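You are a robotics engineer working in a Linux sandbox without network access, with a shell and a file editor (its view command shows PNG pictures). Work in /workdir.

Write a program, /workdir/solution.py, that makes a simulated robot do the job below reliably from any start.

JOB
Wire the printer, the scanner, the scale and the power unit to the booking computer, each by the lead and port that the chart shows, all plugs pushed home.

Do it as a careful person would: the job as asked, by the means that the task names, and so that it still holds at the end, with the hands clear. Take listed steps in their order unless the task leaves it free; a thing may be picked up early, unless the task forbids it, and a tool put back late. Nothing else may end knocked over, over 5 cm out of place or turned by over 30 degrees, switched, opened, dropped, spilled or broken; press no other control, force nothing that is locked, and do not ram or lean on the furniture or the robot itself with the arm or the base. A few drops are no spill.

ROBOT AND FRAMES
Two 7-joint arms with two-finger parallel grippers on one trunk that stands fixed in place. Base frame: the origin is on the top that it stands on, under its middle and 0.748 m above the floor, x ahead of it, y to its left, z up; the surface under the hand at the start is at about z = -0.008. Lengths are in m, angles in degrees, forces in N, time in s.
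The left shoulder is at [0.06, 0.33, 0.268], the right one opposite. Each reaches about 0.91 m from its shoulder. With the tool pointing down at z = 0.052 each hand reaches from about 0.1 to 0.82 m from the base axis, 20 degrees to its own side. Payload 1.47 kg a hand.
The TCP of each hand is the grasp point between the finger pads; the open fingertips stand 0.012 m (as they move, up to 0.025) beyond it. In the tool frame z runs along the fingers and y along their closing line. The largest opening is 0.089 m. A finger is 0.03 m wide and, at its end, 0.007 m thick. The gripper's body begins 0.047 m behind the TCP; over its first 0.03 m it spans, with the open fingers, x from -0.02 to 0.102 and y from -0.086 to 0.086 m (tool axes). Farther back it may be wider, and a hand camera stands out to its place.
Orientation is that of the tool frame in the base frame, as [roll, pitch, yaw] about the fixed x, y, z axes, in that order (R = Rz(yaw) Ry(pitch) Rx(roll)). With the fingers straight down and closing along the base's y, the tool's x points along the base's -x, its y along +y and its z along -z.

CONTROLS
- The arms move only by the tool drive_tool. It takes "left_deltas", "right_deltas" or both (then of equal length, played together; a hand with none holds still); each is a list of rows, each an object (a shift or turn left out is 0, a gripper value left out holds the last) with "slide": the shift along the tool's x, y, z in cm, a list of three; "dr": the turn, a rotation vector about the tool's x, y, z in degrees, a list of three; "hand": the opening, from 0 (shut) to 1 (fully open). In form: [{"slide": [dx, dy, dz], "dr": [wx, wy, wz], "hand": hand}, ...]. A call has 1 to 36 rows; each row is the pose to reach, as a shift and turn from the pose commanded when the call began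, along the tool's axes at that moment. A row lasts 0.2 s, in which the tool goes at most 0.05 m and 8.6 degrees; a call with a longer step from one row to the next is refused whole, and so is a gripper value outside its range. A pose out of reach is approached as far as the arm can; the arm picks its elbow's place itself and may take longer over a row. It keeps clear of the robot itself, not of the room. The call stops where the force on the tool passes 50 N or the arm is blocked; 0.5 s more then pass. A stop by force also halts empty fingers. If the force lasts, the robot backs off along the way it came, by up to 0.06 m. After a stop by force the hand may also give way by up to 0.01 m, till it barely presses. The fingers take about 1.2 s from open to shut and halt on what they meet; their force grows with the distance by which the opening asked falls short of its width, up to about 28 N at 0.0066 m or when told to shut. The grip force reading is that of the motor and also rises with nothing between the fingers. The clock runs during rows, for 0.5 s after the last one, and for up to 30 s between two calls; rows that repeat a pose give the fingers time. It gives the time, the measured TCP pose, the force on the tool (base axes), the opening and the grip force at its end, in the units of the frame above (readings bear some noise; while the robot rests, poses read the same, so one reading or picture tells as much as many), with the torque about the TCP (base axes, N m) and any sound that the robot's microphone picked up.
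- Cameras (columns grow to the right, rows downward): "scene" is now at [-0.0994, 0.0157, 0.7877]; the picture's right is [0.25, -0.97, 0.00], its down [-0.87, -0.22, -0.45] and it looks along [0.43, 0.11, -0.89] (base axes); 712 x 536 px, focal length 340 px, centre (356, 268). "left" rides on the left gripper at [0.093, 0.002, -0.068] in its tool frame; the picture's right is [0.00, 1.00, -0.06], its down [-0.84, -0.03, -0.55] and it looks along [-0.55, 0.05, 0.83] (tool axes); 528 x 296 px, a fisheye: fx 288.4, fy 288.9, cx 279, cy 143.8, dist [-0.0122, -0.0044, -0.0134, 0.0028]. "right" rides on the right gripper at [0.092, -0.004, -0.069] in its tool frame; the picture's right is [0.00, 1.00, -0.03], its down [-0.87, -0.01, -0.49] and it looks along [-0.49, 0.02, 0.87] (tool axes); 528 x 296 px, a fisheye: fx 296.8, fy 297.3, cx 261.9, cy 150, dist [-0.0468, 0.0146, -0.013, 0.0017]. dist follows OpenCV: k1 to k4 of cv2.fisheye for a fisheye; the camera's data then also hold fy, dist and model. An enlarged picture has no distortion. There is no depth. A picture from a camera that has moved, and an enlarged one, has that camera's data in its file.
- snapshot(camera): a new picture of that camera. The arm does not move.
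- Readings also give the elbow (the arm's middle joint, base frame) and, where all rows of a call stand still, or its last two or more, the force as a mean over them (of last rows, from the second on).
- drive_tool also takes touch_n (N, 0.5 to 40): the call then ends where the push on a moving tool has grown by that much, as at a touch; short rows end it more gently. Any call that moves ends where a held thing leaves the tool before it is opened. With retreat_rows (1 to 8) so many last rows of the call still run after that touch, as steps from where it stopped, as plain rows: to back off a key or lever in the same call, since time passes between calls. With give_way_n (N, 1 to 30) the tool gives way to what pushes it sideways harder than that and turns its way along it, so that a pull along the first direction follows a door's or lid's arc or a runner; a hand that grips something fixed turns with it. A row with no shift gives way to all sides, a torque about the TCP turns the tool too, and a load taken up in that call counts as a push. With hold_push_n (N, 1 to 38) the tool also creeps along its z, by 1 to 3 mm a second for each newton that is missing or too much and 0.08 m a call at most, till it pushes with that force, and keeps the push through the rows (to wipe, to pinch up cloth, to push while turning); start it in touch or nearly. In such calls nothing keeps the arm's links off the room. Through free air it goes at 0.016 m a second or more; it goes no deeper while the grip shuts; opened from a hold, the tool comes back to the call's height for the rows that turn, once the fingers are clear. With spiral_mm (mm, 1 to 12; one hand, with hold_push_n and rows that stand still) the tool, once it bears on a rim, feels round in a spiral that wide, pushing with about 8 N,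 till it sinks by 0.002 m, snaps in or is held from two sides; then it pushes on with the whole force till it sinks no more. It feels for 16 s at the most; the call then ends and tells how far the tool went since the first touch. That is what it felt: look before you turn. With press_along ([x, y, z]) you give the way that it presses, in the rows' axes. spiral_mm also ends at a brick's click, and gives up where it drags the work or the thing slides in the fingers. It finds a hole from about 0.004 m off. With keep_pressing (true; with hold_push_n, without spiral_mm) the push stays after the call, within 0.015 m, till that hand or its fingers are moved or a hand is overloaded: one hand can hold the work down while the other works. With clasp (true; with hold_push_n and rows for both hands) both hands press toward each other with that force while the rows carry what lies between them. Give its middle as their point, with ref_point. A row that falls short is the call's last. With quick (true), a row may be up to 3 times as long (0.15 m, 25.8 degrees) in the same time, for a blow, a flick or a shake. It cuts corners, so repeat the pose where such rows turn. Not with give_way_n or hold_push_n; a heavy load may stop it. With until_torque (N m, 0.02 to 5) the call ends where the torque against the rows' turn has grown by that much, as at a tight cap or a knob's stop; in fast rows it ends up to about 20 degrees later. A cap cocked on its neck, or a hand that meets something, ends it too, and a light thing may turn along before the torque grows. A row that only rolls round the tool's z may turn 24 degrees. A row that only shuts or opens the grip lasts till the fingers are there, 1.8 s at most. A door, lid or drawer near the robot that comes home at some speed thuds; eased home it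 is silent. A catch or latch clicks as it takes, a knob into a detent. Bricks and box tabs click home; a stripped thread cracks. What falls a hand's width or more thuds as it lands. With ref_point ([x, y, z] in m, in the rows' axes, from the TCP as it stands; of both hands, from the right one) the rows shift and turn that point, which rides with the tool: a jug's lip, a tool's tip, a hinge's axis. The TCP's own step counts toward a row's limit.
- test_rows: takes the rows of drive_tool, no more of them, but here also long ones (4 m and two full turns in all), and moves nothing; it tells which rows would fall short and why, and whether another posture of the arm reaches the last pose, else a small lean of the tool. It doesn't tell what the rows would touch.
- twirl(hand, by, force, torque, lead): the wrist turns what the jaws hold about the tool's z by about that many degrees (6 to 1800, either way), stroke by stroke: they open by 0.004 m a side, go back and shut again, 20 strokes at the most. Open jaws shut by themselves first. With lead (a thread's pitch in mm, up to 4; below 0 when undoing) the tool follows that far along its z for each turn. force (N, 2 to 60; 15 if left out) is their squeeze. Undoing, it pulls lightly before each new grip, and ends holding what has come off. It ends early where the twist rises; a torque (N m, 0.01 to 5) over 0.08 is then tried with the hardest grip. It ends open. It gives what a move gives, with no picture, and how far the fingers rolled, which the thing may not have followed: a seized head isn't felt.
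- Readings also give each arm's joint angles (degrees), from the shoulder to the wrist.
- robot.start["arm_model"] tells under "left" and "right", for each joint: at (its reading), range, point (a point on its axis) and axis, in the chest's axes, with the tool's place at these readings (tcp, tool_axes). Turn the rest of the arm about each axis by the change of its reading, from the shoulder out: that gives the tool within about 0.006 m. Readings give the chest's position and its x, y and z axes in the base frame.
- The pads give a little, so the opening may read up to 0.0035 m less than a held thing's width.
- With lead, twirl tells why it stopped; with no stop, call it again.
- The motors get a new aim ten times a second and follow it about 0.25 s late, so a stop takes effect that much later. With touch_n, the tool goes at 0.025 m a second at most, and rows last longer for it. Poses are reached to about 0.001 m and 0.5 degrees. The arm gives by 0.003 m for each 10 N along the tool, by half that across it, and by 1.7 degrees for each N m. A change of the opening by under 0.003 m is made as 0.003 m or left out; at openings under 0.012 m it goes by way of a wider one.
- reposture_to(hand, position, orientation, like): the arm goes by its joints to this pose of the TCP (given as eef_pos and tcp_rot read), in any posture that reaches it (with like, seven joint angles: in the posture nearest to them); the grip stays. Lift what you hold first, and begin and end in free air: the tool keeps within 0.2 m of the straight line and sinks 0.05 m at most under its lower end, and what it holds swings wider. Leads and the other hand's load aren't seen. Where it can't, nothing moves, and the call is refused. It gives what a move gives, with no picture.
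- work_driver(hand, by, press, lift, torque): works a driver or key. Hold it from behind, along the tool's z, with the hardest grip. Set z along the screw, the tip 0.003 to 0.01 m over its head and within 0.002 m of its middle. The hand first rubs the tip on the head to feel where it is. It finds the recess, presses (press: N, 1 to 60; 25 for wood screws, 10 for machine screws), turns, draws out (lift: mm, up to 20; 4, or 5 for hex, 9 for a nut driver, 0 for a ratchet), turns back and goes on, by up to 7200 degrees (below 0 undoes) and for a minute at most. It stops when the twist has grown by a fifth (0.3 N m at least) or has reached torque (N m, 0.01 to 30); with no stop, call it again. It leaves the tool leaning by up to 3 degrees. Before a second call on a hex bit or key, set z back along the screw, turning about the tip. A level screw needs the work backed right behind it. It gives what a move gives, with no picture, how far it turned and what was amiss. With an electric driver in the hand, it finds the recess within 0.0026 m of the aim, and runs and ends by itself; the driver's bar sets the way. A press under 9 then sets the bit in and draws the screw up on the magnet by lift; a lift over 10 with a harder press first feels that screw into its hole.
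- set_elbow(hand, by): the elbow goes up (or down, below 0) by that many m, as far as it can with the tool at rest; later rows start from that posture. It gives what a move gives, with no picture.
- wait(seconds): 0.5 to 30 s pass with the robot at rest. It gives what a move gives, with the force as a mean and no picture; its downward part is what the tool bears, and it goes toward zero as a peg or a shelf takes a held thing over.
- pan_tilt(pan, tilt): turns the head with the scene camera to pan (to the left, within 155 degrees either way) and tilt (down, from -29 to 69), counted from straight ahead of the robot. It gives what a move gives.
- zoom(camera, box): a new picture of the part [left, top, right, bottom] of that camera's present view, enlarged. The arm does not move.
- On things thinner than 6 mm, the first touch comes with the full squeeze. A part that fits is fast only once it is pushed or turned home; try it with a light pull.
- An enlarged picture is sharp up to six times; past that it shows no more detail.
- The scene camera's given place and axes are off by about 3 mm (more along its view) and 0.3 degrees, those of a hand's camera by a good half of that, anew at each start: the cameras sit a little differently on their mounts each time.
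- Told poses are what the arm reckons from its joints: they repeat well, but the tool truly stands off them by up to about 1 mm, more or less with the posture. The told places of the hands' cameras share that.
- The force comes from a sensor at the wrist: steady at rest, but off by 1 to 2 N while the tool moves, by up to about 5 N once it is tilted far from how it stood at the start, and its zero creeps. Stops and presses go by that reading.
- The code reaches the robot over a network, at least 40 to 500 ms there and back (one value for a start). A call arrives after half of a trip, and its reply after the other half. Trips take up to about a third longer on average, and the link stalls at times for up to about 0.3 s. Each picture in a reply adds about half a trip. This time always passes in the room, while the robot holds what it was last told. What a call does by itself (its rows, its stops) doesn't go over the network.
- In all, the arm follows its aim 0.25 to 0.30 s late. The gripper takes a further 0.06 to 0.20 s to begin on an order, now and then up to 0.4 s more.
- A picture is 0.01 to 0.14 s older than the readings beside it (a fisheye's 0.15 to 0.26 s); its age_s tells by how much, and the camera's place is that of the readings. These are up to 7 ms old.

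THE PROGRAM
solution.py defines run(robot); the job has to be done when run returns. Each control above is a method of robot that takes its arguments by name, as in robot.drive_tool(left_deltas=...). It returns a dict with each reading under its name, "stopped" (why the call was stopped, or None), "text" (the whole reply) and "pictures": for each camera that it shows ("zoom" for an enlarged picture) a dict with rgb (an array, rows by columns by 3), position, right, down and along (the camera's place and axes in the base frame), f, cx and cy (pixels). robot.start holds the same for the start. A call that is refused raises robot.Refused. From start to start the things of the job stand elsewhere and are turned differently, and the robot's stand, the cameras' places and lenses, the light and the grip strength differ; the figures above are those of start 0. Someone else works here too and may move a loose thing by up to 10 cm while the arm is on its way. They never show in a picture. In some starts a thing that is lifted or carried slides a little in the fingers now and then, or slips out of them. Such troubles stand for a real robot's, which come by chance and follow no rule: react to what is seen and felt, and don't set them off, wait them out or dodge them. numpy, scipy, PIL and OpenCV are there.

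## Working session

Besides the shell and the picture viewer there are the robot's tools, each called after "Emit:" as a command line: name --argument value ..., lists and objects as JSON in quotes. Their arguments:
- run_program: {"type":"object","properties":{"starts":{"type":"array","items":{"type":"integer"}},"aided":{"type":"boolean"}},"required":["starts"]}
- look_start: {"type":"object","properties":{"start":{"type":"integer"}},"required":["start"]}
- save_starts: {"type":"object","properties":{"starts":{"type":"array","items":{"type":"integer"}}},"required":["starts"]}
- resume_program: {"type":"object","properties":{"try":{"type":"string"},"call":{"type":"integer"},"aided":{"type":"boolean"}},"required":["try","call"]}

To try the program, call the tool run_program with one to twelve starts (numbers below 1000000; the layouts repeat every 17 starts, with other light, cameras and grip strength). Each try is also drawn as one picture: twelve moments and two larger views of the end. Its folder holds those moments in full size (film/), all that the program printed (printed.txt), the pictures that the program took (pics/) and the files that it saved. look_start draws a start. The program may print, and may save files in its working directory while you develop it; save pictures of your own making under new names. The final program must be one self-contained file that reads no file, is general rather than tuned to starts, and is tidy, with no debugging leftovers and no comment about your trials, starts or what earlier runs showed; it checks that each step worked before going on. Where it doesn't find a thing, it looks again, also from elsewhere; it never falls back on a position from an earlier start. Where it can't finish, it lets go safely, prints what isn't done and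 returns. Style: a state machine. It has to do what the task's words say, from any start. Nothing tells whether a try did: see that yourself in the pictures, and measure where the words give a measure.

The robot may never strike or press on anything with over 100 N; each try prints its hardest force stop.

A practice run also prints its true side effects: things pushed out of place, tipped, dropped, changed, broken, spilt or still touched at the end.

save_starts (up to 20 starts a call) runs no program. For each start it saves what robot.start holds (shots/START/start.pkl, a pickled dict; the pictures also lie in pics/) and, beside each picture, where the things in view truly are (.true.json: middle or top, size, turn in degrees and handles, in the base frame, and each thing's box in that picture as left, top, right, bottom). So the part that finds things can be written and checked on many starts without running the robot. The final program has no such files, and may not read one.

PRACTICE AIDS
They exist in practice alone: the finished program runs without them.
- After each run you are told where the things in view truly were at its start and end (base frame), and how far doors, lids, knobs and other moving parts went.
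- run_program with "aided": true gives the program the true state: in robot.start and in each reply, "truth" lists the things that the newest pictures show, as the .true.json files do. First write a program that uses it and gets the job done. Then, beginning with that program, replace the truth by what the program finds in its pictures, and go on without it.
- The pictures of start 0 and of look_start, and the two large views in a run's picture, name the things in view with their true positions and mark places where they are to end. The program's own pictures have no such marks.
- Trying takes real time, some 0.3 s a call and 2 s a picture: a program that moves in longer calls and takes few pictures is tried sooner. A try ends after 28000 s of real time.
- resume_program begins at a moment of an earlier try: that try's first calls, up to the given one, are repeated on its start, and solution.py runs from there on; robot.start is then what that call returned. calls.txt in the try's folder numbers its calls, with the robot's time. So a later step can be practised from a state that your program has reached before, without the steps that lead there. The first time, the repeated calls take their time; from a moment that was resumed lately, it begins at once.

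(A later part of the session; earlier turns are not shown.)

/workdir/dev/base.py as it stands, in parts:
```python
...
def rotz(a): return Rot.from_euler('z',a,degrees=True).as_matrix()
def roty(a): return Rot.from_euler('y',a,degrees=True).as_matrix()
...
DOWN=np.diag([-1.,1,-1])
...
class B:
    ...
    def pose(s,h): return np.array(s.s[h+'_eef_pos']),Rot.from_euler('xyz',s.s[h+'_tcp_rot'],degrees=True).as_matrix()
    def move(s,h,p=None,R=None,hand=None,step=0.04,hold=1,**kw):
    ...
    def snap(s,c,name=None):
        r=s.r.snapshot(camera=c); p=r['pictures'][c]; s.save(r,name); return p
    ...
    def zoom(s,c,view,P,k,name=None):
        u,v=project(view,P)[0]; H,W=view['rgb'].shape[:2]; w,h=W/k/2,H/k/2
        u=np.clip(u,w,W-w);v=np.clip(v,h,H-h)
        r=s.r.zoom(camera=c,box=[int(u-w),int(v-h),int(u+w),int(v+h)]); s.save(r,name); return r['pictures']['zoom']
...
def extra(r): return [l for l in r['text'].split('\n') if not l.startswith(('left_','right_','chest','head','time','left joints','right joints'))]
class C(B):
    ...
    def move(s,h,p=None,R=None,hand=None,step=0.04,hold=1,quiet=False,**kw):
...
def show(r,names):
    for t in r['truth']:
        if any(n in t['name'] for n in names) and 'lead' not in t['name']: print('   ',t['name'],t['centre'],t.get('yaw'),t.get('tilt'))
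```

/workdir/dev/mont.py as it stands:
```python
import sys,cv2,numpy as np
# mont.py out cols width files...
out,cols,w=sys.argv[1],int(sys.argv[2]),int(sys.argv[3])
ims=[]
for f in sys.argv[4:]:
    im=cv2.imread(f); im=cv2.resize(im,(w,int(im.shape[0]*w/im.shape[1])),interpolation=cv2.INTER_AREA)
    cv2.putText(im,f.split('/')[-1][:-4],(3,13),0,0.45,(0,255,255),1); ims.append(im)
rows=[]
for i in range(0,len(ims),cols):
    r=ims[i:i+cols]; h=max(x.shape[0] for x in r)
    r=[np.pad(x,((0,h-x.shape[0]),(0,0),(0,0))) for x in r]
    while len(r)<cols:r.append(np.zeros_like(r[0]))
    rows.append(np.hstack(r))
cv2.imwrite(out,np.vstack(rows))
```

```bash
cd /workdir; cut -c1-330 runs/007_start0/printed.txt | head -42
```

```text
l [300.0, 400.0, 300.0] e [-0.2, 0.1, 0.0] [0.2, 0.0, 0.1] F [0.1, -0.1, 0.0] 0.0  
computer
r [364.1, 106.5, 95.0] e [0.1, -0.0, 0.0] [0.2, 0.0, 0.0] F [0.3, -0.1, 0.3] 0.0  
[46.3, 18.6, 11.6, 118.6, -18.9, 38.6, -111.7]
r [384.1, 107.6, 45.0] e [-0.0, 0.3, 0.3] [0.2, 0.0, 0.0] F [0.2, 0.0, 0.5] 0.0  
r [394.1, 108.1, 45.0] e [0.4, 0.3, -0.2] [0.2, 0.0, 0.0] F [0.0, 0.2, 0.3] 0.0  
r [397.1, 108.2, 45.0] e [-1.7, 0.2, -0.3] [0.1, 0.2, 0.1] F [-4.0, -1.8, 2.0] 0.0  
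r [400.1, 108.4, 45.0] e [-4.6, 0.1, -0.2] [-0.0, 0.4, 0.3] F [-9.2, -3.8, 4.2] 0.0  
r [403.1, 108.5, 45.0] e [-6.6, 1.2, -0.2] [-0.0, 0.6, 0.4] F [-11.7, -2.3, 4.4] 0.0  
r [406.1, 108.7, 45.0] e [-7.1, 2.8, 0.5] [0.2, 0.6, 0.5] F [-11.4, -0.8, 3.6] 0.0  
r [409.1, 108.9, 45.0] e [-10.0, 2.6, 0.5] [0.1, 0.8, 0.5] F [-14.4, -1.8, 4.8] 0.0  
r [364.1, 106.5, 95.0] e [0.3, -0.0, 0.2] [0.2, -0.1, 0.0] F [0.2, 0.3, 0.2] 0.0  
    booking computer [0.473, 0.113, 0.024] -89.0 0
scale
r [349.3, -118.3, 95.0] e [0.1, 0.6, -0.3] [-0.0, 0.0, -0.1] F [0.3, 0.2, 0.2] 0.0  
[36.0, -12.1, 1.9, 157.3, -11.5, 26.9, -136.1]
r [369.2, -116.9, 45.0] e [0.1, 0.2, 0.0] [-0.0, 0.0, -0.1] F [0.3, 0.1, 0.1] 0.0  
r [379.2, -116.2, 45.0] e [0.4, 0.0, 0.4] [-0.0, 0.0, -0.1] F [0.1, 0.2, -0.1] 0.0  
r [382.2, -116.0, 45.0] e [-1.6, 0.0, 0.2] [-0.1, 0.2, -0.1] F [-3.7, -1.2, 1.7] 0.0  
r [385.2, -115.8, 45.0] e [-4.1, -0.5, 0.0] [-0.2, 0.4, -0.1] F [-8.2, -2.2, 4.6] 0.0  
r [388.2, -115.6, 45.0] e [-4.7, -0.3, 0.3] [-0.2, 0.5, 0.1] F [-10.6, -1.0, 5.3] 0.0  
r [391.2, -115.4, 45.0] e [-6.1, -0.6, -0.1] [-0.2, 0.7, 0.1] F [0.4, -0.1, 0.0] 0.0 stopped in row 4 (right hand): the force on the tool passed its limit at 50 N (the readings are from after the stop); the commanded pose is now the measured one ['stops so far: 1, the hardest at 50 N', 'stopped in row 4 (right hand): the force o
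r [394.1, -115.2, 45.0] e [-6.1, -0.1, 0.1] [-0.5, 0.9, 0.2] F [-12.2, -1.8, 6.7] 0.0  ['stops so far: 1, the hardest at 50 N']
r [349.3, -118.3, 95.0] e [-1.3, 0.0, 0.2] [-0.2, 0.1, -0.0] F [0.3, -0.1, 0.1] 0.0  ['stops so far: 1, the hardest at 50 N']
    desk scale [0.461, -0.11, 0.027] -86.0 0
power
r [356.6, -326.7, 95.0] e [-0.4, -0.3, 0.5] [-0.1, 0.1, 0.1] F [0.4, 0.0, 0.3] 0.0  ['stops so far: 1, the hardest at 50 N']
[31.7, -33.1, -41.0, 168.6, -33.6, 32.3, -175.4]
r [375.7, -320.9, 45.0] e [-0.0, 0.1, 0.7] [-0.2, 0.0, 0.1] F [0.2, 0.0, 0.1] 0.0  ['stops so far: 1, the hardest at 50 N']
r [385.3, -317.9, 45.0] e [-0.5, 0.5, 0.6] [-0.2, 0.0, 0.1] F [0.2, 0.0, 0.2] 0.0  ['stops so far: 1, the hardest at 50 N']
r [388.1, -317.1, 45.0] e [-2.0, -0.4, 0.3] [-0.2, 0.4, -0.0] F [-5.0, -2.2, 2.8] 0.0  ['stops so far: 1, the hardest at 50 N']
r [391.0, -316.2, 45.0] e [-3.1, -0.3, 0.2] [-0.2, 0.4, 0.1] F [-6.0, -1.4, 2.5] 0.0  ['stops so far: 1, the hardest at 50 N']
r [393.9, -315.3, 45.0] e [-3.2, -0.0, 0.4] [-0.2, 0.4, 0.1] F [-6.1, -1.9, 2.6] 0.0  ['stops so far: 1, the hardest at 50 N']
r [396.8, -314.4, 45.0] e [-2.5, -0.3, 0.3] [-0.2, 0.4, 0.2] F [-6.1, -1.3, 2.1] 0.0  ['stops so far: 1, the hardest at 50 N']
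r [399.6, -313.5, 45.0] e [-3.3, -0.1, 0.3] [-0.2, 0.4, 0.1] F [-6.5, -1.5, 2.3] 0.0  ['stops so far: 1, the hardest at 50 N']
r [356.6, -326.7, 95.0] e [-0.6, 0.1, 0.1] [-0.1, -0.0, -0.0] F [0.3, 0.2, 0.4] 0.0  ['stops so far: 1, the hardest at 50 N']
    power unit [0.467, -0.293, 0.027] -73.0 0
scanner
l [298.4, 285.8, 95.0] e [-0.1, 1.0, -0.2] [-0.0, 0.2, 0.2] F [0.1, 0.0, 0.0] 0.0  ['stops so far: 1, the hardest at 50 N']
[52.1, -61.4, -53.3, 175.2, -60.5, 58.6, -122.5]
l [318.3, 287.6, 45.0] e [-0.2, 0.5, -0.3] [0.2, 0.0, 0.1] F [0.3, 0.1, 0.1] 0.0  ['stops so far: 1, the hardest at 50 N']
l [328.3, 288.5, 45.0] e [0.1, 0.8, -0.7] [0.2, 0.0, 0.1] F [0.2, -0.2, -0.2] 0.0  ['stops so far: 1, the hardest at 50 N']
```

```bash
cd /workdir; cat >> dev/base.py <<'E'
def find(r,name,near=None):
    c=[t for t in r['truth'] if t['name']==name]
    if near is not None: c.sort(key=lambda t:np.linalg.norm(np.array(t['centre'][:2])-near[:2]))
    return np.array(c[0]['centre']),c[0]['yaw']+90
def pick(b,h,c,hd,tilt=0,z0=-0.008,back=0.004):
    R=rotz(hd)@roty(-tilt)@DOWN; d=rotz(hd)[:,0]
    g=np.array([c[0],c[1],z0+0.001+0.012*np.sin(np.radians(abs(tilt)))])-back*d
    p=g-0.025*R[:,2]
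    b.move(h,p+[0,0,0.06],R,hand=0.35,quiet=True,hold=3)
    b.move(h,p,R,step=0.01,quiet=True)
    b.move(h,p,R,hand=0,hold=5)
    pm,Rm=b.pose(h); off=rotz(hd).T@(pm-c)
    b.move(h,p+[0,0,0.04],R,step=0.01,quiet=True)
    return off
E
cat dev/base.py > solution.py; cat >> solution.py <<'E'
def run(robot):
    b=C(robot); h='right'
    b.move('left',[0.3,0.45,0.4],quiet=True)
    R=rotz(3)@DOWN
    b.move(h,[0.37,0.11,0.1],R,hand=1,quiet=True);b.move(h,[0.39,0.11,0.03],R,quiet=True)
    b.move(h,[0.44,0.112,0.03],R,step=0.002,touch_n=30)
    b.move(h,[0.37,0.11,0.1],R,quiet=True)
    for name,c,hd,u,L,hh in [('orange plug',(0.302,0.031),-83,0,0.0235,.0055),('yellow plug',(0.335,-0.239),-95,0.046,0.0255,.007),('black plug',(0.287,-0.236),-38,0.092,0.024,.0065)]:
        r=robot.snapshot(camera=h); show(r,['comp']); cc,yaw=find(r,'booking computer')
        off=pick(b,h,np.array([*c,-0.008+hh]),hd)
        Z=rotz(yaw); R=Z@DOWN; n=Z[:,0]; port=cc-0.055*n-u*Z[:,1]; port[2]=-0.008+0.035
        t=port-L*n+Z@off
        b.move(h,t-0.03*n+[0,0,.02],R,step=0.015,quiet=True)
        b.move(h,t-0.003*n,R,step=0.005); print(port)
        show(robot.snapshot(camera=h),[name])
        for i in range(30):
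            r=b.move(h,t+0.0015*i*n,R,hold=2)
            if abs(r['right_ft_force'][0])>32: break
        show(robot.snapshot(camera=h),[name,'comp'])
        b.move(h,b.pose(h)[0],R); b.move(h,hand=0.35,hold=4,quiet=True)
        b.move(h,b.pose(h)[0]+[0,0,0.05],R,quiet=True)
        show(robot.snapshot(camera=h),[name,'comp'])
E
```

```text
(no output)
```

Emit:
run_program --starts '[0]' --aided true

```text
start 0: the program ran to its end; ended at 157 s after 99 calls; force stops 0; side effects: none; picture: runs/008_start0/film.png
truly, at the start (base frame, m): white lead middle [0.203, 0.299, -0.005]; white plug middle [0.209, 0.526, -0.003], turned -9.0 degrees; white plug middle [0.259, 0.104, -0.003], turned -110.0 degrees; orange lead middle [0.247, 0.225, -0.004]; orange plug middle [0.299, 0.388, -0.003], turned -63.0 degrees; orange plug middle [0.302, 0.031, -0.003], turned -173.0 degrees; yellow lead middle [0.353, -0.036, -0.005]; yellow plug middle [0.37, 0.167, -0.001], turned -5.0 degrees; yellow plug middle [0.335, -0.239, -0.001], turned 175.0 degrees; black lead middle [0.161, -0.043, -0.005]; black plug middle [0.144, 0.191, -0.002], turned -8.0 degrees; black plug middle [0.287, -0.236, -0.002], turned -128.0 degrees; desk scanner middle [0.403, 0.295, 0.075], turned -85.0 degrees; desk scale middle [0.454, -0.111, 0.027], turned -86.0 degrees; booking computer middle [0.469, 0.112, 0.024], turned -87.0 degrees; waybill printer middle [0.442, 0.469, 0.047], turned -54.0 degrees
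truly, at the end (base frame, m): white lead middle [0.199, 0.298, -0.005]; white plug middle [0.209, 0.526, -0.003], turned -9.0 degrees; white plug middle [0.259, 0.1, -0.003], turned -114.0 degrees; orange lead middle [0.271, 0.221, 0.002]; orange plug middle [0.299, 0.391, -0.003], turned -48.0 degrees; orange plug middle [0.405, 0.114, 0.027], turned -90.0 degrees; yellow lead middle [0.317, 0.078, -0.005]; yellow plug middle [0.384, 0.227, -0.001], turned -33.0 degrees; yellow plug middle [0.398, 0.067, -0.001], turned -44.0 degrees; black lead middle [0.195, 0.037, -0.002]; black plug middle [0.141, 0.195, -0.002], turned -28.0 degrees; black plug middle [0.403, 0.022, 0.024], turned -89.0 degrees; booking computer middle [0.475, 0.115, 0.024], turned -89.0 degrees; desk scale middle [0.454, -0.111, 0.027], turned -86.0 degrees; wiring chart middle [0.637, 0.001, 0.124], turned -87.0 degrees; desk scanner middle [0.403, 0.295, 0.075], turned -85.0 degrees
 -44.0 90
    booking computer [0.475, 0.115, 0.024] -89.0 0
    booking computer [0.475, 0.115, 0.024] -89.0 0
r [283.8, -233.5, 18.0] e [2.1, -1.1, -0.2] [0.1, 0.2, 0.4] F [0.1, 0.2, 0.3] 0.0132  
r [392.9, 22.0, 46.3] e [0.5, -0.4, -0.6] [0.3, 0.0, 0.3] F [0.2, 0.0, -0.1] 0.0128  
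[0.421614   0.02205413 0.027     ]
    black plug [0.141, 0.195, -0.002] -27.0 90
    black plug [0.395, 0.022, 0.026] -89.0 90
r [395.9, 22.0, 46.3] e [0.4, 0.2, -0.5] [0.3, 0.0, 0.4] F [-2.0, 0.3, 0.1] 0.0128  
r [397.4, 22.1, 46.3] e [-0.8, -0.1, -0.3] [0.1, 0.4, 0.5] F [-5.1, -0.6, 1.6] 0.0128  
r [398.9, 22.1, 46.3] e [-2.2, 0.0, -0.2] [-0.0, 0.5, 0.4] F [-6.8, -1.9, 2.6] 0.0128  
r [400.4, 22.1, 46.3] e [-3.7, -0.1, -0.2] [-0.0, 0.6, 0.6] F [-8.8, -1.6, 3.4] 0.0128  
r [401.9, 22.1, 46.3] e [-5.1, -0.1, -0.1] [-0.2, 0.7, 0.6] F [-12.1, -3.2, 5.6] 0.0128  
r [403.4, 22.2, 46.3] e [-6.6, -0.1, -0.1] [-0.2, 0.8, 0.6] F [-13.9, -4.6, 6.0] 0.0128  
r [404.9, 22.2, 46.3] e [-8.0, 0.0, 0.1] [-0.3, 1.0, 0.7] F [-17.7, -4.8, 8.2] 0.0128  
r [406.4, 22.2, 46.3] e [-9.5, -0.0, 0.1] [-0.4, 1.1, 0.7] F [-19.5, -5.6, 9.0] 0.0128  
r [407.9, 22.2, 46.3] e [-10.9, 0.1, 0.2] [-0.4, 1.2, 0.7] F [-21.7, -6.9, 9.8] 0.0128  
r [409.4, 22.3, 46.3] e [-12.3, -0.1, 0.2] [-0.5, 1.4, 0.9] F [-25.0, -6.9, 11.3] 0.0128  
r [410.9, 22.3, 46.3] e [-13.8, 0.0, 0.3] [-0.6, 1.5, 0.9] F [-26.8, -7.5, 11.9] 0.0132  
r [412.4, 22.3, 46.3] e [-15.0, -0.0, -0.1] [-0.7, 1.7, 0.9] F [-29.6, -8.7, 12.9] 0.0132  
r [413.9, 22.3, 46.3] e [-15.7, -0.2, -1.4] [-0.7, 1.8, 1.0] F [-30.3, -7.7, 12.1] 0.0132  
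r [415.4, 22.4, 46.3] e [-16.3, -0.5, -2.2] [-0.7, 1.9, 0.9] F [-31.1, -7.8, 11.7] 0.0132  
r [416.9, 22.4, 46.3] e [-17.5, -0.5, -2.5] [-0.8, 2.0, 1.0] F [-31.4, -7.6, 11.4] 0.0132  
r [418.4, 22.4, 46.3] e [-18.2, -0.6, -3.8] [-0.9, 2.1, 1.0] F [-31.7, -7.4, 9.0] 0.0132  
r [419.9, 22.4, 46.3] e [-14.9, -0.4, -4.0] [-0.7, 1.1, 0.7] F [-26.1, -6.2, 3.1] 0.0132  
r [421.4, 22.5, 46.3] e [-16.3, -0.4, -4.0] [-0.7, 0.9, 0.7] F [-30.0, -7.7, 6.5] 0.0132  
r [422.9, 22.5, 46.3] e [-17.8, -0.3, -4.1] [-0.8, 0.9, 0.6] F [-32.4, -9.0, 9.2] 0.0132  
    black plug [0.141, 0.195, -0.002] -28.0 90
    black plug [0.403, 0.022, 0.024] -89.0 100
    booking computer [0.475, 0.115, 0.024] -89.0 0
r [405.1, 22.2, 42.2] e [-0.1, -0.3, -0.1] [0.1, 0.4, 0.4] F [-3.0, -0.5, 0.9] 0.0132  
    black plug [0.141, 0.195, -0.002] -28.0 90
    black plug [0.403, 0.022, 0.024] -89.0 100
    booking computer [0.475, 0.115, 0.024] -89.0 0
```

```bash
cd /workdir; cut -c1-200 runs/008_start0/printed.txt | head -72
```

```text
r [440.0, 112.0, 30.0] e [-36.4, 3.7, -1.0] [-0.7, -0.5, -1.5] F [-0.3, 0.1, 0.4] 0.0889 stopped in row 19 (right hand): the force on the tool changed by as much as was asked; the commanded pose now l
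    booking computer [0.475, 0.114, 0.024] -89.0 0
r [301.5, 35.0, 18.0] e [0.2, -0.7, -0.1] [0.1, 0.1, 0.6] F [0.1, 0.3, 0.1] 0.018  
r [390.2, 112.6, 47.4] e [0.0, -0.0, -0.2] [-0.1, 0.1, 0.6] F [0.2, -0.1, -0.3] 0.018  
[0.42000838 0.11304012 0.027     ]
    orange plug [0.3, 0.391, -0.003] -50.0 90
    orange plug [0.393, 0.113, 0.027] -89.0 90
r [393.2, 112.7, 47.4] e [0.0, 0.3, 0.8] [-0.0, 0.1, 0.6] F [-0.8, 0.2, 1.9] 0.018  
r [394.7, 112.7, 47.4] e [-0.6, 0.6, 1.0] [-0.1, 0.1, 0.6] F [-2.3, -0.7, 3.6] 0.018  
r [396.2, 112.7, 47.4] e [-1.3, 0.5, 0.7] [-0.1, 0.1, 0.7] F [-2.8, 0.0, 3.6] 0.018  
r [397.7, 112.8, 47.4] e [-2.3, 0.5, 0.8] [-0.1, 0.2, 0.7] F [-4.5, -1.1, 4.7] 0.018  
r [399.2, 112.8, 47.4] e [-3.7, 0.7, 1.0] [-0.2, 0.3, 0.7] F [-6.7, -2.5, 5.4] 0.018  
r [400.7, 112.8, 47.4] e [-4.4, 0.4, 1.2] [-0.2, 0.4, 0.7] F [-7.3, -2.0, 5.4] 0.018  
r [402.2, 112.8, 47.4] e [-5.3, 0.5, 1.1] [-0.3, 0.5, 0.8] F [-9.3, -3.4, 6.3] 0.018  
r [403.7, 112.9, 47.4] e [-5.9, 0.5, 1.1] [-0.4, 0.6, 0.7] F [-10.9, -4.3, 7.2] 0.018  
r [405.2, 112.9, 47.4] e [-7.4, 0.5, 1.2] [-0.4, 0.6, 0.7] F [-12.1, -4.8, 7.4] 0.018  
r [406.7, 112.9, 47.4] e [-5.4, 0.8, 0.9] [-0.3, 0.5, 0.7] F [-9.4, -3.8, 6.5] 0.018  ['heard: snap']
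r [408.2, 112.9, 47.4] e [-6.2, 0.7, 1.0] [-0.3, 0.6, 0.7] F [-10.6, -4.0, 7.0] 0.018  
r [409.7, 113.0, 47.4] e [-7.7, 0.6, 1.0] [-0.4, 0.6, 0.6] F [-12.0, -4.4, 7.5] 0.018  
r [411.2, 113.0, 47.4] e [-9.1, 0.7, 1.0] [-0.5, 0.7, 0.5] F [-15.2, -6.9, 9.7] 0.018  
r [412.7, 113.0, 47.4] e [-10.6, 0.7, 1.0] [-0.5, 0.8, 0.5] F [-16.9, -6.6, 9.7] 0.018  
r [414.2, 113.0, 47.4] e [-12.0, 0.8, 1.0] [-0.7, 1.0, 0.6] F [-20.0, -8.4, 11.7] 0.018  
r [415.7, 113.1, 47.4] e [-13.4, 0.7, 1.0] [-0.7, 1.1, 0.6] F [-21.4, -8.0, 12.0] 0.018  
r [417.2, 113.1, 47.4] e [-14.7, 0.9, 0.9] [-0.8, 1.3, 0.6] F [-24.5, -9.6, 13.2] 0.018  
r [418.7, 113.1, 47.4] e [-16.1, 1.0, 0.9] [-0.9, 1.5, 0.6] F [-26.2, -10.9, 14.9] 0.018  
r [420.2, 113.1, 47.4] e [-17.5, 1.0, 0.9] [-0.9, 1.7, 0.6] F [-27.9, -10.6, 15.2] 0.0185  
r [421.7, 113.2, 47.4] e [-18.8, 1.0, 0.8] [-1.0, 2.0, 0.6] F [-30.8, -12.8, 16.8] 0.0185  
r [423.2, 113.2, 47.4] e [-20.1, 1.1, 0.7] [-1.1, 2.2, 0.5] F [-32.2, -13.4, 17.6] 0.0185  
    orange plug [0.299, 0.391, -0.003] -48.0 90
    orange plug [0.405, 0.114, 0.028] -89.0 90
    booking computer [0.475, 0.115, 0.024] -89.0 0
r [403.1, 114.3, 48.1] e [-0.7, -0.4, -0.8] [-0.2, 0.4, 0.4] F [-2.3, -0.4, 1.1] 0.0185  
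    orange plug [0.299, 0.391, -0.003] -48.0 90
    orange plug [0.405, 0.114, 0.027] -89.0 92
    booking computer [0.475, 0.115, 0.024] -89.0 0
    booking computer [0.475, 0.115, 0.024] -89.0 0
r [335.3, -235.0, 18.0] e [2.4, 0.0, -0.4] [-0.1, -0.1, 0.5] F [0.3, 0.0, 0.2] 0.0167  
r [388.1, 69.8, 45.6] e [0.6, -0.2, -0.1] [0.3, 0.2, 0.3] F [0.2, -0.3, -0.1] 0.0172  
[0.42081119 0.06804712 0.027     ]
    yellow plug [0.383, 0.227, -0.001] -30.0 90
    yellow plug [0.393, 0.07, 0.027] -89.0 90
r [391.1, 69.9, 45.6] e [-0.1, -0.1, -0.5] [0.3, 0.3, 0.4] F [-2.4, 0.1, -0.5] 0.0172  
r [392.6, 69.9, 45.6] e [-1.6, 0.2, -0.7] [0.2, 0.4, 0.4] F [-4.6, -1.2, 1.1] 0.0172  
r [394.1, 69.9, 45.6] e [-3.0, 0.1, -0.6] [0.2, 0.5, 0.6] F [-5.7, -0.9, 0.5] 0.0172  
r [395.6, 69.9, 45.6] e [-4.5, 0.2, -0.6] [0.1, 0.6, 0.6] F [-9.3, -2.6, 2.1] 0.0172  
r [397.1, 70.0, 45.6] e [-5.9, 0.3, -0.7] [-0.0, 0.7, 0.6] F [-10.9, -3.2, 2.6] 0.0172  
r [398.6, 70.0, 45.6] e [-7.5, 0.5, -0.8] [-0.0, 0.9, 0.8] F [-13.9, -3.5, 3.8] 0.0172  
r [400.1, 70.0, 45.6] e [-9.0, 0.8, -1.2] [-0.0, 0.9, 0.9] F [-15.9, -3.5, 4.1] 0.0172  
r [401.6, 70.1, 45.6] e [-10.4, 0.8, -1.2] [-0.1, 1.0, 0.9] F [-17.4, -4.3, 4.9] 0.0172  
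r [403.1, 70.1, 45.6] e [-11.8, 1.1, -1.6] [-0.1, 1.2, 1.0] F [-20.6, -3.9, 5.1] 0.0167  
r [404.6, 70.1, 45.6] e [-13.3, 1.2, -1.6] [-0.2, 1.4, 1.0] F [-21.9, -4.7, 5.1] 0.0167  
r [406.1, 70.1, 45.6] e [-14.7, 1.6, -2.0] [-0.3, 1.5, 1.1] F [-25.1, -5.5, 6.4] 0.0167  
r [407.6, 70.2, 45.6] e [-16.2, 1.5, -1.9] [-0.4, 1.6, 1.1] F [-26.9, -6.4, 7.5] 0.0167  
r [409.1, 70.2, 45.6] e [-17.7, 1.5, -1.9] [-0.4, 1.7, 1.1] F [-28.4, -5.9, 7.8] 0.0172  
r [410.6, 70.2, 45.6] e [-18.9, 1.6, -2.2] [-0.6, 1.9, 1.1] F [-31.2, -6.9, 8.9] 0.0172  
r [412.1, 70.2, 45.6] e [-19.7, 1.9, -2.9] [-0.7, 2.0, 1.0] F [-32.2, -7.4, 9.4] 0.0172  
    yellow plug [0.384, 0.227, -0.001] -30.0 90
    yellow plug [0.395, 0.072, 0.024] -88.0 90
    booking computer [0.475, 0.115, 0.024] -89.0 0
r [392.4, 72.1, 42.7] e [-0.7, -0.1, -0.8] [0.2, 0.4, 0.4] F [-2.8, 0.1, -1.1] 0.0172  
    yellow plug [0.384, 0.227, -0.001] -33.0 90
    yellow plug [0.398, 0.067, -0.001] -44.0 90
    booking computer [0.475, 0.115, 0.024] -89.0 0
    booking computer [0.475, 0.115, 0.024] -89.0 0
r [283.8, -233.5, 18.0] e [2.1, -1.1, -0.2] [0.1, 0.2, 0.4] F [0.1, 0.2, 0.3] 0.0132  
r [392.9, 22.0, 46.3] e [0.5, -0.4, -0.6] [0.3, 0.0, 0.3] F [0.2, 0.0, -0.1] 0.0128  
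[0.421614   0.02205413 0.027     ]
    black plug [0.141, 0.195, -0.002] -27.0 90
    black plug [0.395, 0.022, 0.026] -89.0 90
r [395.9, 22.0, 46.3] e [0.4, 0.2, -0.5] [0.3, 0.0, 0.4] F [-2.0, 0.3, 0.1] 0.0128  
r [397.4, 22.1, 46.3] e [-0.8, -0.1, -0.3] [0.1, 0.4, 0.5] F [-5.1, -0.6, 1.6] 0.0128  
r [398.9, 22.1, 46.3] e [-2.2, 0.0, -0.2] [-0.0, 0.5, 0.4] F [-6.8, -1.9, 2.6] 0.0128  
```

```bash
cd /workdir; cat >> dev/base.py <<'E'
LOG=[]
def fpush(b,h,t,R,Z,down,depth,fmax=34,ratio=1.0):
    """t: TCP place with the tip at the face"""
    n=Z[:,0]
    b.move(h,t-0.002*n,R,step=0.005,quiet=True)
    c=t-0.002*n; Rc=R
    for _ in range(2):
        pm,Rm=b.pose(h); c=c+(t-0.002*n-pm); Rc=R@Rm.T@Rc; b.move(h,c,Rc,hold=3,quiet=True)
    F0=np.array(b.s[h+'_ft_force']); LOG.append((h,c,Rc,b.s,True))
    for i in range(60):
        pm,Rm=b.pose(h); F=Z.T@(np.array(b.s[h+'_ft_force'])-F0); x=Z.T@(pm-t)*1000
        print('  ',x.round(1).tolist(),F.round(1).tolist(),[e for e in extra(b.s) if 'heard' in e] or '')
        if 'snap' in b.s['text'] or 'click' in b.s['text'] or -F[0]>fmax or x[0]>depth: break
        want=min(down,max(0,-F[0]*ratio))
        c=c+Z@np.array([0.0015,0.0003*F[1],0.0002*(F[2]-want)])
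        Rc=Rot.from_rotvec(0.7*Rot.from_matrix(R@Rm.T).as_rotvec()).as_matrix()@Rc
        b.move(h,c,Rc,hold=2,quiet=True); LOG.append((h,c,Rc,b.s,False))
        if b.s['stopped']: c,Rc=b.cmd[h]
    b.move(h,*b.pose(h),quiet=True); b.move(h,hand=0.35,hold=4,quiet=True)
    b.move(h,b.pose(h)[0]+[0,0,0.06]-0.005*n,R,quiet=True)
    pickle.dump(LOG,open('log.pkl','wb'))
E
cat dev/base.py > solution.py; cat >> solution.py <<'E'
def run(robot):
    b=C(robot); h='right'
    b.move('left',[0.3,0.45,0.4],quiet=True)
    R=rotz(3)@DOWN
    b.move(h,[0.37,0.11,0.1],R,hand=1,quiet=True);b.move(h,[0.39,0.11,0.03],R,quiet=True)
    b.move(h,[0.44,0.112,0.03],R,step=0.002,touch_n=30,quiet=True)
    b.move(h,[0.37,0.11,0.1],R,quiet=True)
    for name,c,hd,u,L,hh,down in [('orange plug',(0.302,0.031),-83,0,0.0235,.0055,0),('yellow plug',(0.335,-0.239),-95,0.046,0.0255,.007,0),('black plug',(0.287,-0.236),-38,0.092,0.024,.0065,0)]:
        r=robot.snapshot(camera=h); cc,yaw=find(r,'booking computer')
        off=pick(b,h,np.array([*c,-0.008+hh]),hd)
        Z=rotz(yaw); R=Z@DOWN; n=Z[:,0]; port=cc-0.055*n-u*Z[:,1]; port[2]=-0.008+0.036
        t=port-L*n+Z@off
        b.move(h,t-0.03*n+[0,0,.02],R,step=0.015,quiet=True)
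        b.move(h,t-0.004*n,R,step=0.005,quiet=True)
        pc,_=find(robot.snapshot(camera=h),name,t); t=port-L*n+b.pose(h)[0]-pc
        fpush(b,h,t,R,Z,down,20)
        show(robot.snapshot(camera=h),[name,'comp'])
    b.move(h,[0.3,-0.1,0.25],DOWN,quiet=True)
    h='left'
    b.move(h,[0.33,0.38,0.15],quiet=True)
    c,hd=find(robot.snapshot(camera=h),'orange plug',np.array([0.3,0.39]))
    off=pick(b,h,c,hd,10); print(b.s[h+'_joint angles'])
    Z=rotz(5); R=Z@roty(-10)@DOWN; n=Z[:,0]; port=np.array([0.403,0.295,0.028])-0.055*n; L=0.0235
    t=port-L*n+Z@off
    b.move(h,t-0.02*n+[0,0,.02],R,step=0.015)
    b.move(h,t-0.004*n,R,step=0.005); print(b.s[h+'_joint angles'])
    pc,_=find(robot.snapshot(camera=h),'orange plug',t); t=port-L*n+b.pose(h)[0]-pc
    fpush(b,h,t,R,Z,15,25,ratio=1.0)
    show(robot.snapshot(camera=h),['orange','scann'])
E
```

```text
(no output)
```

Emit:
run_program --starts '[0]' --aided true

```text
start 0: the program ran to its end; ended at 203 s after 126 calls; force stops 0; side effects: none; picture: runs/009_start0/film.png
truly, at the start (base frame, m): white lead middle [0.203, 0.299, -0.005]; white plug middle [0.209, 0.526, -0.003], turned -9.0 degrees; white plug middle [0.259, 0.104, -0.003], turned -110.0 degrees; orange lead middle [0.247, 0.225, -0.004]; orange plug middle [0.299, 0.388, -0.003], turned -63.0 degrees; orange plug middle [0.302, 0.031, -0.003], turned -173.0 degrees; yellow lead middle [0.353, -0.036, -0.005]; yellow plug middle [0.37, 0.167, -0.001], turned -5.0 degrees; yellow plug middle [0.335, -0.239, -0.001], turned 175.0 degrees; black lead middle [0.161, -0.043, -0.005]; black plug middle [0.144, 0.191, -0.002], turned -8.0 degrees; black plug middle [0.287, -0.236, -0.002], turned -128.0 degrees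; desk scanner middle [0.403, 0.295, 0.075], turned -85.0 degrees; desk scale middle [0.454, -0.111, 0.027], turned -86.0 degrees; booking computer middle [0.469, 0.112, 0.024], turned -87.0 degrees; waybill printer middle [0.442, 0.469, 0.047], turned -54.0 degrees
truly, at the end (base frame, m): white lead middle [0.199, 0.298, -0.005]; white plug middle [0.209, 0.526, -0.003], turned -9.0 degrees; white plug middle [0.259, 0.1, -0.003], turned -114.0 degrees; orange lead middle [0.274, 0.19, 0.007]; orange plug middle [0.349, 0.293, 0.026], turned -85.0 degrees; orange plug middle [0.404, 0.114, 0.027], turned -90.0 degrees; yellow lead middle [0.317, 0.086, 0.004]; yellow plug middle [0.383, 0.227, -0.001], turned -31.0 degrees; yellow plug middle [0.408, 0.067, 0.028], turned -88.0 degrees; black lead middle [0.198, 0.038, 0.002]; black plug middle [0.14, 0.195, -0.002], turned -28.0 degrees; black plug middle [0.407, 0.021, 0.028], turned -89.0 degrees; desk scanner middle [0.423, 0.298, 0.075], turned -86.0 degrees; waybill printer middle [0.442, 0.469, 0.047], turned -54.0 degrees; booking computer middle [0.475, 0.114, 0.024], turned -89.0 degrees; desk scale middle [0.454, -0.111, 0.027], turned -86.0 degrees
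0.4, -0.7] [-13.9, -1.0, 1.9] 
   [8.5, 0.3, -0.4] [-14.3, -1.5, 2.3] 
   [8.6, 0.2, -0.3] [-15.3, -0.1, 0.9] 
   [8.6, 0.5, -0.3] [-18.4, -1.1, 1.7] 
   [12.4, 0.3, -0.6] [-13.7, 1.4, -0.7] ['heard: snap']
    yellow plug [0.383, 0.227, -0.001] -31.0 90
    yellow plug [0.408, 0.067, 0.028] -89.0 90
    booking computer [0.475, 0.114, 0.024] -89.0 0
r [283.8, -233.5, 18.0] e [1.6, -0.9, -0.8] [0.1, 0.2, 0.4] F [-0.1, -0.1, -0.1] 0.0128  
   [-2.6, -0.1, -0.1] [0.0, 0.0, 0.0] 
   [-0.9, 0.5, -0.4] [-0.7, 0.1, 0.0] 
   [-0.0, -0.0, -0.3] [-1.8, 0.6, 0.3] 
   [0.8, 0.1, -0.8] [-3.9, -0.5, 0.9] 
   [1.4, 0.1, -0.8] [-5.1, 0.6, 0.0] 
   [2.2, 0.2, -0.5] [-6.4, -0.1, 0.9] 
   [2.4, 0.3, -0.6] [-7.2, -0.6, 1.1] 
   [3.0, 0.4, -0.7] [-9.3, -1.3, 2.2] 
   [3.1, 0.3, -0.8] [-11.0, -0.8, 2.3] 
   [3.8, 0.3, -0.6] [-11.8, -0.7, 1.1] 
   [4.0, 0.2, -0.6] [-13.9, -0.2, 1.9] 
   [4.5, 0.3, -0.6] [-16.6, -1.2, 3.5] 
   [6.6, 0.3, -0.7] [-13.3, 1.3, -0.7] 
   [8.4, 0.2, -0.7] [-13.3, 0.0, 0.1] ['heard: snap']
    black plug [0.14, 0.195, -0.002] -28.0 90
    black plug [0.407, 0.021, 0.028] -89.0 90
    booking computer [0.475, 0.114, 0.024] -89.0 0
l [292.7, 385.5, 19.7] e [-0.3, -0.2, 0.3] [0.1, -0.0, -0.1] F [0.5, -0.3, -0.1] 0.018  
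[37.9, -61.7, -67.7, 175.5, -76.6, 61.3, -100.7]
l [296.2, 285.7, 71.0] e [0.2, -0.1, 0.2] [0.1, -0.1, 0.1] F [0.5, -0.3, -0.6] 0.018  
l [312.1, 287.1, 51.0] e [0.3, -0.2, -0.4] [0.1, -0.1, 0.2] F [0.4, -0.2, -0.5] 0.018  
[63.6, -55.0, -72.8, 172.8, -79.3, 53.0, -113.1]
   [-1.0, -0.7, -0.0] [0.0, 0.0, 0.0] 
   [-0.0, -0.5, -0.1] [0.0, 0.1, 0.2] 
   [0.7, -0.7, -0.0] [-2.7, -0.1, 1.3] 
   [1.0, -0.8, 0.1] [-4.7, 0.0, 2.2] 
   [2.0, -0.2, -0.2] [-7.7, 1.2, 5.7] 
   [2.6, -0.3, -0.1] [-10.0, 0.6, 7.3] 
   [2.5, -0.7, -0.4] [-14.2, 1.6, 11.1] 
   [2.7, -0.5, -0.4] [-18.9, 2.9, 14.3] 
   [6.7, -0.2, -0.7] [-12.6, -0.2, 10.6] 
   [6.7, -0.2, -1.0] [-16.8, 0.7, 14.6] 
   [7.2, -0.3, -1.2] [-18.1, 0.1, 14.7] 
   [13.4, 0.7, -1.6] [-8.1, -0.4, 7.9] 
   [13.5, 0.6, -1.6] [-12.5, 2.0, 10.5] 
   [15.4, 1.1, -2.0] [-8.5, -0.4, 7.6] 
   [15.6, 1.2, -1.7] [-12.2, 2.1, 11.2] 
   [18.3, 1.6, -1.9] [-9.1, -1.0, 8.5] 
   [18.3, 1.6, -1.9] [-11.0, -0.3, 9.9] 
   [20.2, 1.2, -2.7] [-13.0, 1.4, 11.7] 
   [22.0, 2.2, -3.0] [-10.6, -0.1, 8.5] 
   [23.9, 2.0, -3.8] [-9.7, 1.5, 8.3] 
   [25.5, 2.1, -4.2] [-10.4, 1.9, 8.5] 
    orange plug [0.349, 0.293, 0.026] -85.0 95
    orange plug [0.404, 0.114, 0.027] -90.0 92
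    desk scanner [0.423, 0.298, 0.075] -86.0 0
```

```bash
cd /workdir; cut -c1-120 runs/009_start0/printed.txt | head -62
```

```text
r [440.0, 112.0, 30.0] e [-36.4, 3.7, -1.0] [-0.7, -0.5, -1.5] F [-0.3, 0.1, 0.4] 0.0889 stopped in row 19 (right hand):
r [301.5, 35.0, 18.0] e [0.2, -0.7, -0.1] [0.1, 0.1, 0.6] F [0.1, 0.3, 0.1] 0.018  
   [-2.1, 0.1, -0.1] [0.0, 0.0, 0.0] 
   [-0.2, 0.4, -0.1] [-0.8, 0.3, 0.3] 
   [-0.1, -0.1, -0.1] [-2.1, 1.2, -2.0] 
   [1.4, 1.0, -0.1] [-3.1, 0.8, 0.3] 
   [1.8, 1.2, 0.0] [-5.5, -0.6, 1.6] 
   [2.3, 1.2, 0.2] [-5.0, 1.3, -0.4] 
   [2.8, 1.4, 0.1] [-7.5, -1.4, 1.0] 
   [3.3, 1.2, -0.1] [-8.5, -0.8, 1.1] 
   [4.1, 1.3, -0.2] [-10.6, -1.6, 2.5] 
   [4.2, 1.4, -0.1] [-11.7, -1.5, 2.4] 
   [7.2, 1.0, -0.1] [-8.9, 1.7, -1.4] ['heard: snap']
    orange plug [0.299, 0.391, -0.003] -49.0 90
    orange plug [0.404, 0.113, 0.028] -89.0 90
    booking computer [0.475, 0.114, 0.024] -89.0 0
r [335.3, -235.0, 18.0] e [2.5, -0.2, -0.7] [0.2, 0.2, 0.5] F [0.5, 0.1, 0.3] 0.0167  
   [-1.8, 0.6, 0.7] [0.0, 0.0, 0.0] 
   [-0.8, -0.3, 0.5] [0.0, 0.2, -0.3] 
   [0.4, -0.0, 0.6] [0.0, 0.3, -0.1] 
   [1.8, 0.3, -0.3] [-1.7, -0.5, -1.5] 
   [2.4, 0.7, -0.6] [-4.0, 0.2, -0.8] 
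   [3.1, 0.6, -0.6] [-5.9, -1.0, 1.0] 
   [3.5, 0.4, -0.6] [-6.0, -1.4, 0.8] 
   [5.7, 0.3, -0.6] [-4.5, 0.7, -1.8] 
   [6.4, 0.5, -0.5] [-7.2, -1.8, 1.6] 
   [6.8, 0.5, -0.5] [-8.9, -0.9, 0.3] 
   [6.8, 0.4, -0.6] [-10.8, -0.5, 0.8] 
   [7.3, 0.5, -0.6] [-12.1, -1.6, 1.5] 
   [7.3, 0.4, -0.7] [-13.9, -1.0, 1.9] 
   [8.5, 0.3, -0.4] [-14.3, -1.5, 2.3] 
   [8.6, 0.2, -0.3] [-15.3, -0.1, 0.9] 
   [8.6, 0.5, -0.3] [-18.4, -1.1, 1.7] 
   [12.4, 0.3, -0.6] [-13.7, 1.4, -0.7] ['heard: snap']
    yellow plug [0.383, 0.227, -0.001] -31.0 90
    yellow plug [0.408, 0.067, 0.028] -89.0 90
    booking computer [0.475, 0.114, 0.024] -89.0 0
r [283.8, -233.5, 18.0] e [1.6, -0.9, -0.8] [0.1, 0.2, 0.4] F [-0.1, -0.1, -0.1] 0.0128  
   [-2.6, -0.1, -0.1] [0.0, 0.0, 0.0] 
   [-0.9, 0.5, -0.4] [-0.7, 0.1, 0.0] 
   [-0.0, -0.0, -0.3] [-1.8, 0.6, 0.3] 
   [0.8, 0.1, -0.8] [-3.9, -0.5, 0.9] 
   [1.4, 0.1, -0.8] [-5.1, 0.6, 0.0] 
   [2.2, 0.2, -0.5] [-6.4, -0.1, 0.9] 
   [2.4, 0.3, -0.6] [-7.2, -0.6, 1.1] 
   [3.0, 0.4, -0.7] [-9.3, -1.3, 2.2] 
   [3.1, 0.3, -0.8] [-11.0, -0.8, 2.3] 
   [3.8, 0.3, -0.6] [-11.8, -0.7, 1.1] 
   [4.0, 0.2, -0.6] [-13.9, -0.2, 1.9] 
   [4.5, 0.3, -0.6] [-16.6, -1.2, 3.5] 
   [6.6, 0.3, -0.7] [-13.3, 1.3, -0.7] 
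   [8.4, 0.2, -0.7] [-13.3, 0.0, 0.1] ['heard: snap']
    black plug [0.14, 0.195, -0.002] -28.0 90
    black plug [0.407, 0.021, 0.028] -89.0 90
    booking computer [0.475, 0.114, 0.024] -89.0 0
l [292.7, 385.5, 19.7] e [-0.3, -0.2, 0.3] [0.1, -0.0, -0.1] F [0.5, -0.3, -0.1] 0.018  
[37.9, -61.7, -67.7, 175.5, -76.6, 61.3, -100.7]
l [296.2, 285.7, 71.0] e [0.2, -0.1, 0.2] [0.1, -0.1, 0.1] F [0.5, -0.3, -0.6] 0.018  
l [312.1, 287.1, 51.0] e [0.3, -0.2, -0.4] [0.1, -0.1, 0.2] F [0.4, -0.2, -0.5] 0.018  
[63.6, -55.0, -72.8, 172.8, -79.3, 53.0, -113.1]
   [-1.0, -0.7, -0.0] [0.0, 0.0, 0.0] 
   [-0.0, -0.5, -0.1] [0.0, 0.1, 0.2] 
```

```bash
cd /workdir; cat dev/base.py > solution.py; cat >> solution.py <<'E'
def run(robot):
    b=C(robot); h='left'
    b.move('right',[0.35,-0.3,0.3],quiet=True)
    b.move(h,[0.35,0.35,0.25],rotz(-20)@DOWN,quiet=True); v=b.snap(h); b.zoom(h,v,[0.43,0.3,0.08],2);b.zoom(h,v,[0.44,0.47,0.08],2)
    b.move(h,[0.44,0.5,0.2],rotz(-90)@roty(-20)@DOWN,quiet=True); v=b.snap(h); b.zoom(h,v,[0.43,0.3,0.08],2)
    b.move(h,[0.32,0.35,0.25],DOWN,quiet=True)
    R=rotz(5)@DOWN
    b.move(h,[0.31,0.287,0.1],R,hand=0.6,quiet=True);b.move(h,[0.32,0.288,0.045],R,quiet=True)
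    b.move(h,[0.45,0.3,0.045],R,step=0.004,touch_n=25)
    b.move(h,[0.34,0.3,0.1],R,quiet=True)
    b.move(h,[0.33,0.45,0.1],R,hand=1,quiet=True)
    b.move(h,[0.33,0.47,0.04],R,hand=1,quiet=True)
    b.move(h,[0.45,0.47,0.04],R,step=0.004,touch_n=30)
    b.move(h,[0.33,0.45,0.2],R,quiet=True)
    show(robot.snapshot(camera=h),['print','scann'])
    h='right'
    b.move(h,[0.5,-0.35,0.15],rotz(60)@roty(-20)@DOWN); v=b.snap(h); b.zoom(h,v,[0.54,-0.28,0.03],2)
    b.move(h,[0.3,-0.4,0.4],DOWN); b.move('left',[0.3,0.45,0.45],DOWN); 
    v=b.snap('scene'); b.zoom('scene',v,[0.45,0.1,0.03],1.8)
E
```

```text
(no output)
```

Emit:
run_program --starts '[0]' --aided true

```text
start 0: the program ran to its end; ended at 35 s after 25 calls; force stops 1, the hardest at 50 N; side effects: none; picture: runs/010_start0/film.png
truly, at the start (base frame, m): white lead middle [0.203, 0.299, -0.005]; white plug middle [0.209, 0.526, -0.003], turned -9.0 degrees; white plug middle [0.259, 0.104, -0.003], turned -110.0 degrees; orange lead middle [0.247, 0.225, -0.004]; orange plug middle [0.299, 0.388, -0.003], turned -63.0 degrees; orange plug middle [0.302, 0.031, -0.003], turned -173.0 degrees; yellow lead middle [0.353, -0.036, -0.005]; yellow plug middle [0.37, 0.167, -0.001], turned -5.0 degrees; yellow plug middle [0.335, -0.239, -0.001], turned 175.0 degrees; black lead middle [0.161, -0.043, -0.005]; black plug middle [0.144, 0.191, -0.002], turned -8.0 degrees; black plug middle [0.287, -0.236, -0.002], turned -128.0 degrees; desk scanner middle [0.403, 0.295, 0.075], turned -85.0 degrees; desk scale middle [0.454, -0.111, 0.027], turned -86.0 degrees; booking computer middle [0.469, 0.112, 0.024], turned -87.0 degrees; waybill printer middle [0.442, 0.469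, 0.047], turned -54.0 degrees
truly, at the end (base frame, m): white lead middle [0.203, 0.299, -0.005]; white plug middle [0.209, 0.526, -0.003], turned -9.0 degrees; white plug middle [0.259, 0.104, -0.003], turned -110.0 degrees; orange lead middle [0.247, 0.225, -0.004]; orange plug middle [0.299, 0.388, -0.003], turned -63.0 degrees; orange plug middle [0.302, 0.031, -0.003], turned -173.0 degrees; yellow lead middle [0.353, -0.036, -0.005]; yellow plug middle [0.37, 0.167, -0.001], turned -5.0 degrees; yellow plug middle [0.335, -0.239, -0.001], turned 175.0 degrees; black lead middle [0.161, -0.043, -0.005]; black plug middle [0.144, 0.191, -0.002], turned -8.0 degrees; black plug middle [0.287, -0.236, -0.002], turned -128.0 degrees; desk scanner middle [0.373, 0.416, 0.075], turned -148.0 degrees; waybill printer middle [0.446, 0.501, 0.047], turned -62.0 degrees
l [450.0, 300.0, 45.0] e [-36.9, -103.6, 8.4] [8.0, 6.1, 40.2] F [-4.0, 3.9, 6.6] 0.0524 stopped in row 6 (left hand): the force on the tool changed by as much as was asked; the commanded pose now lies on the row's line, as far along as the tool got ["stopped in row 6 (left hand): the force on the tool changed by as much as was asked; the commanded pose now lies on the row's line, as far along as the tool got"]
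l [340.0, 300.0, 100.0] e [61.7, -86.2, -37.1] [6.3, 4.7, 32.9] F [-0.8, 0.5, 3.4] 0.0557 stopped in row 2 (left hand): the held thing left the tool; the commanded pose is now the measured one ['stopped in row 2 (left hand): the held thing left the tool; the commanded pose is now the measured one']
l [330.0, 470.0, 40.0] e [-2.2, -10.3, 29.3] [-1.7, -1.0, -1.6] F [-3.7, -0.6, 0.9] 0.0889 stopped in row 3 (left hand): the force on the tool passed its limit at 50 N (the readings are from after the stop); the commanded pose is now the measured one ['stops so far: 1, the hardest at 50 N', 'stopped in row 3 (left hand): the force on the tool passed its limit at 50 N (the readings are from after the stop); the commanded pose is now the measured one']
l [450.0, 470.0, 40.0] e [-117.1, -13.7, 29.5] [-2.7, -1.9, -4.6] F [-5.0, 0.4, 2.1] 0.0889 stopped in row 5 (left hand): the force on the tool changed by as much as was asked; the commanded pose now lies on the row's line, as far along as the tool got ['stops so far: 1, the hardest at 50 N', "stopped in row 5 (left hand): the force on the tool changed by as much as was asked; the commanded pose now lies on the row's line, as far along as the tool got"]
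    desk scanner [0.373, 0.416, 0.075] -148.0 0
    waybill printer [0.446, 0.501, 0.047] -62.0 0
r [500.0, -350.0, 150.0] e [-33.1, 13.0, 32.9] [-2.4, 4.1, -13.3] F [0.1, 0.4, 0.4] 0.0889  ['right hand out of reach, approached as far as the arm can: row 8 (row 8: joint 2, 7 at its end (1 is at the shoulder); short by 0.025 m and 7.0 degrees)', 'stops so far: 1, the hardest at 50 N']
r [300.0, -400.0, 400.0] e [-19.6, 69.3, 48.5] [-2.4, 4.0, -13.4] F [-0.1, 0.1, -0.5] 0.0889  ['stops so far: 1, the hardest at 50 N']
l [300.0, 450.0, 450.0] e [5.0, -1.9, 0.3] [0.3, 0.7, 0.7] F [0.2, 0.2, 0.2] 0.0889  ['stops so far: 1, the hardest at 50 N']
```

```bash
cd /workdir; P=runs/010_start0/pics; python3 dev/mont.py tmp/a.png 3 528 $(ls $P/*zoom.png)
```

```text
(no output)
```

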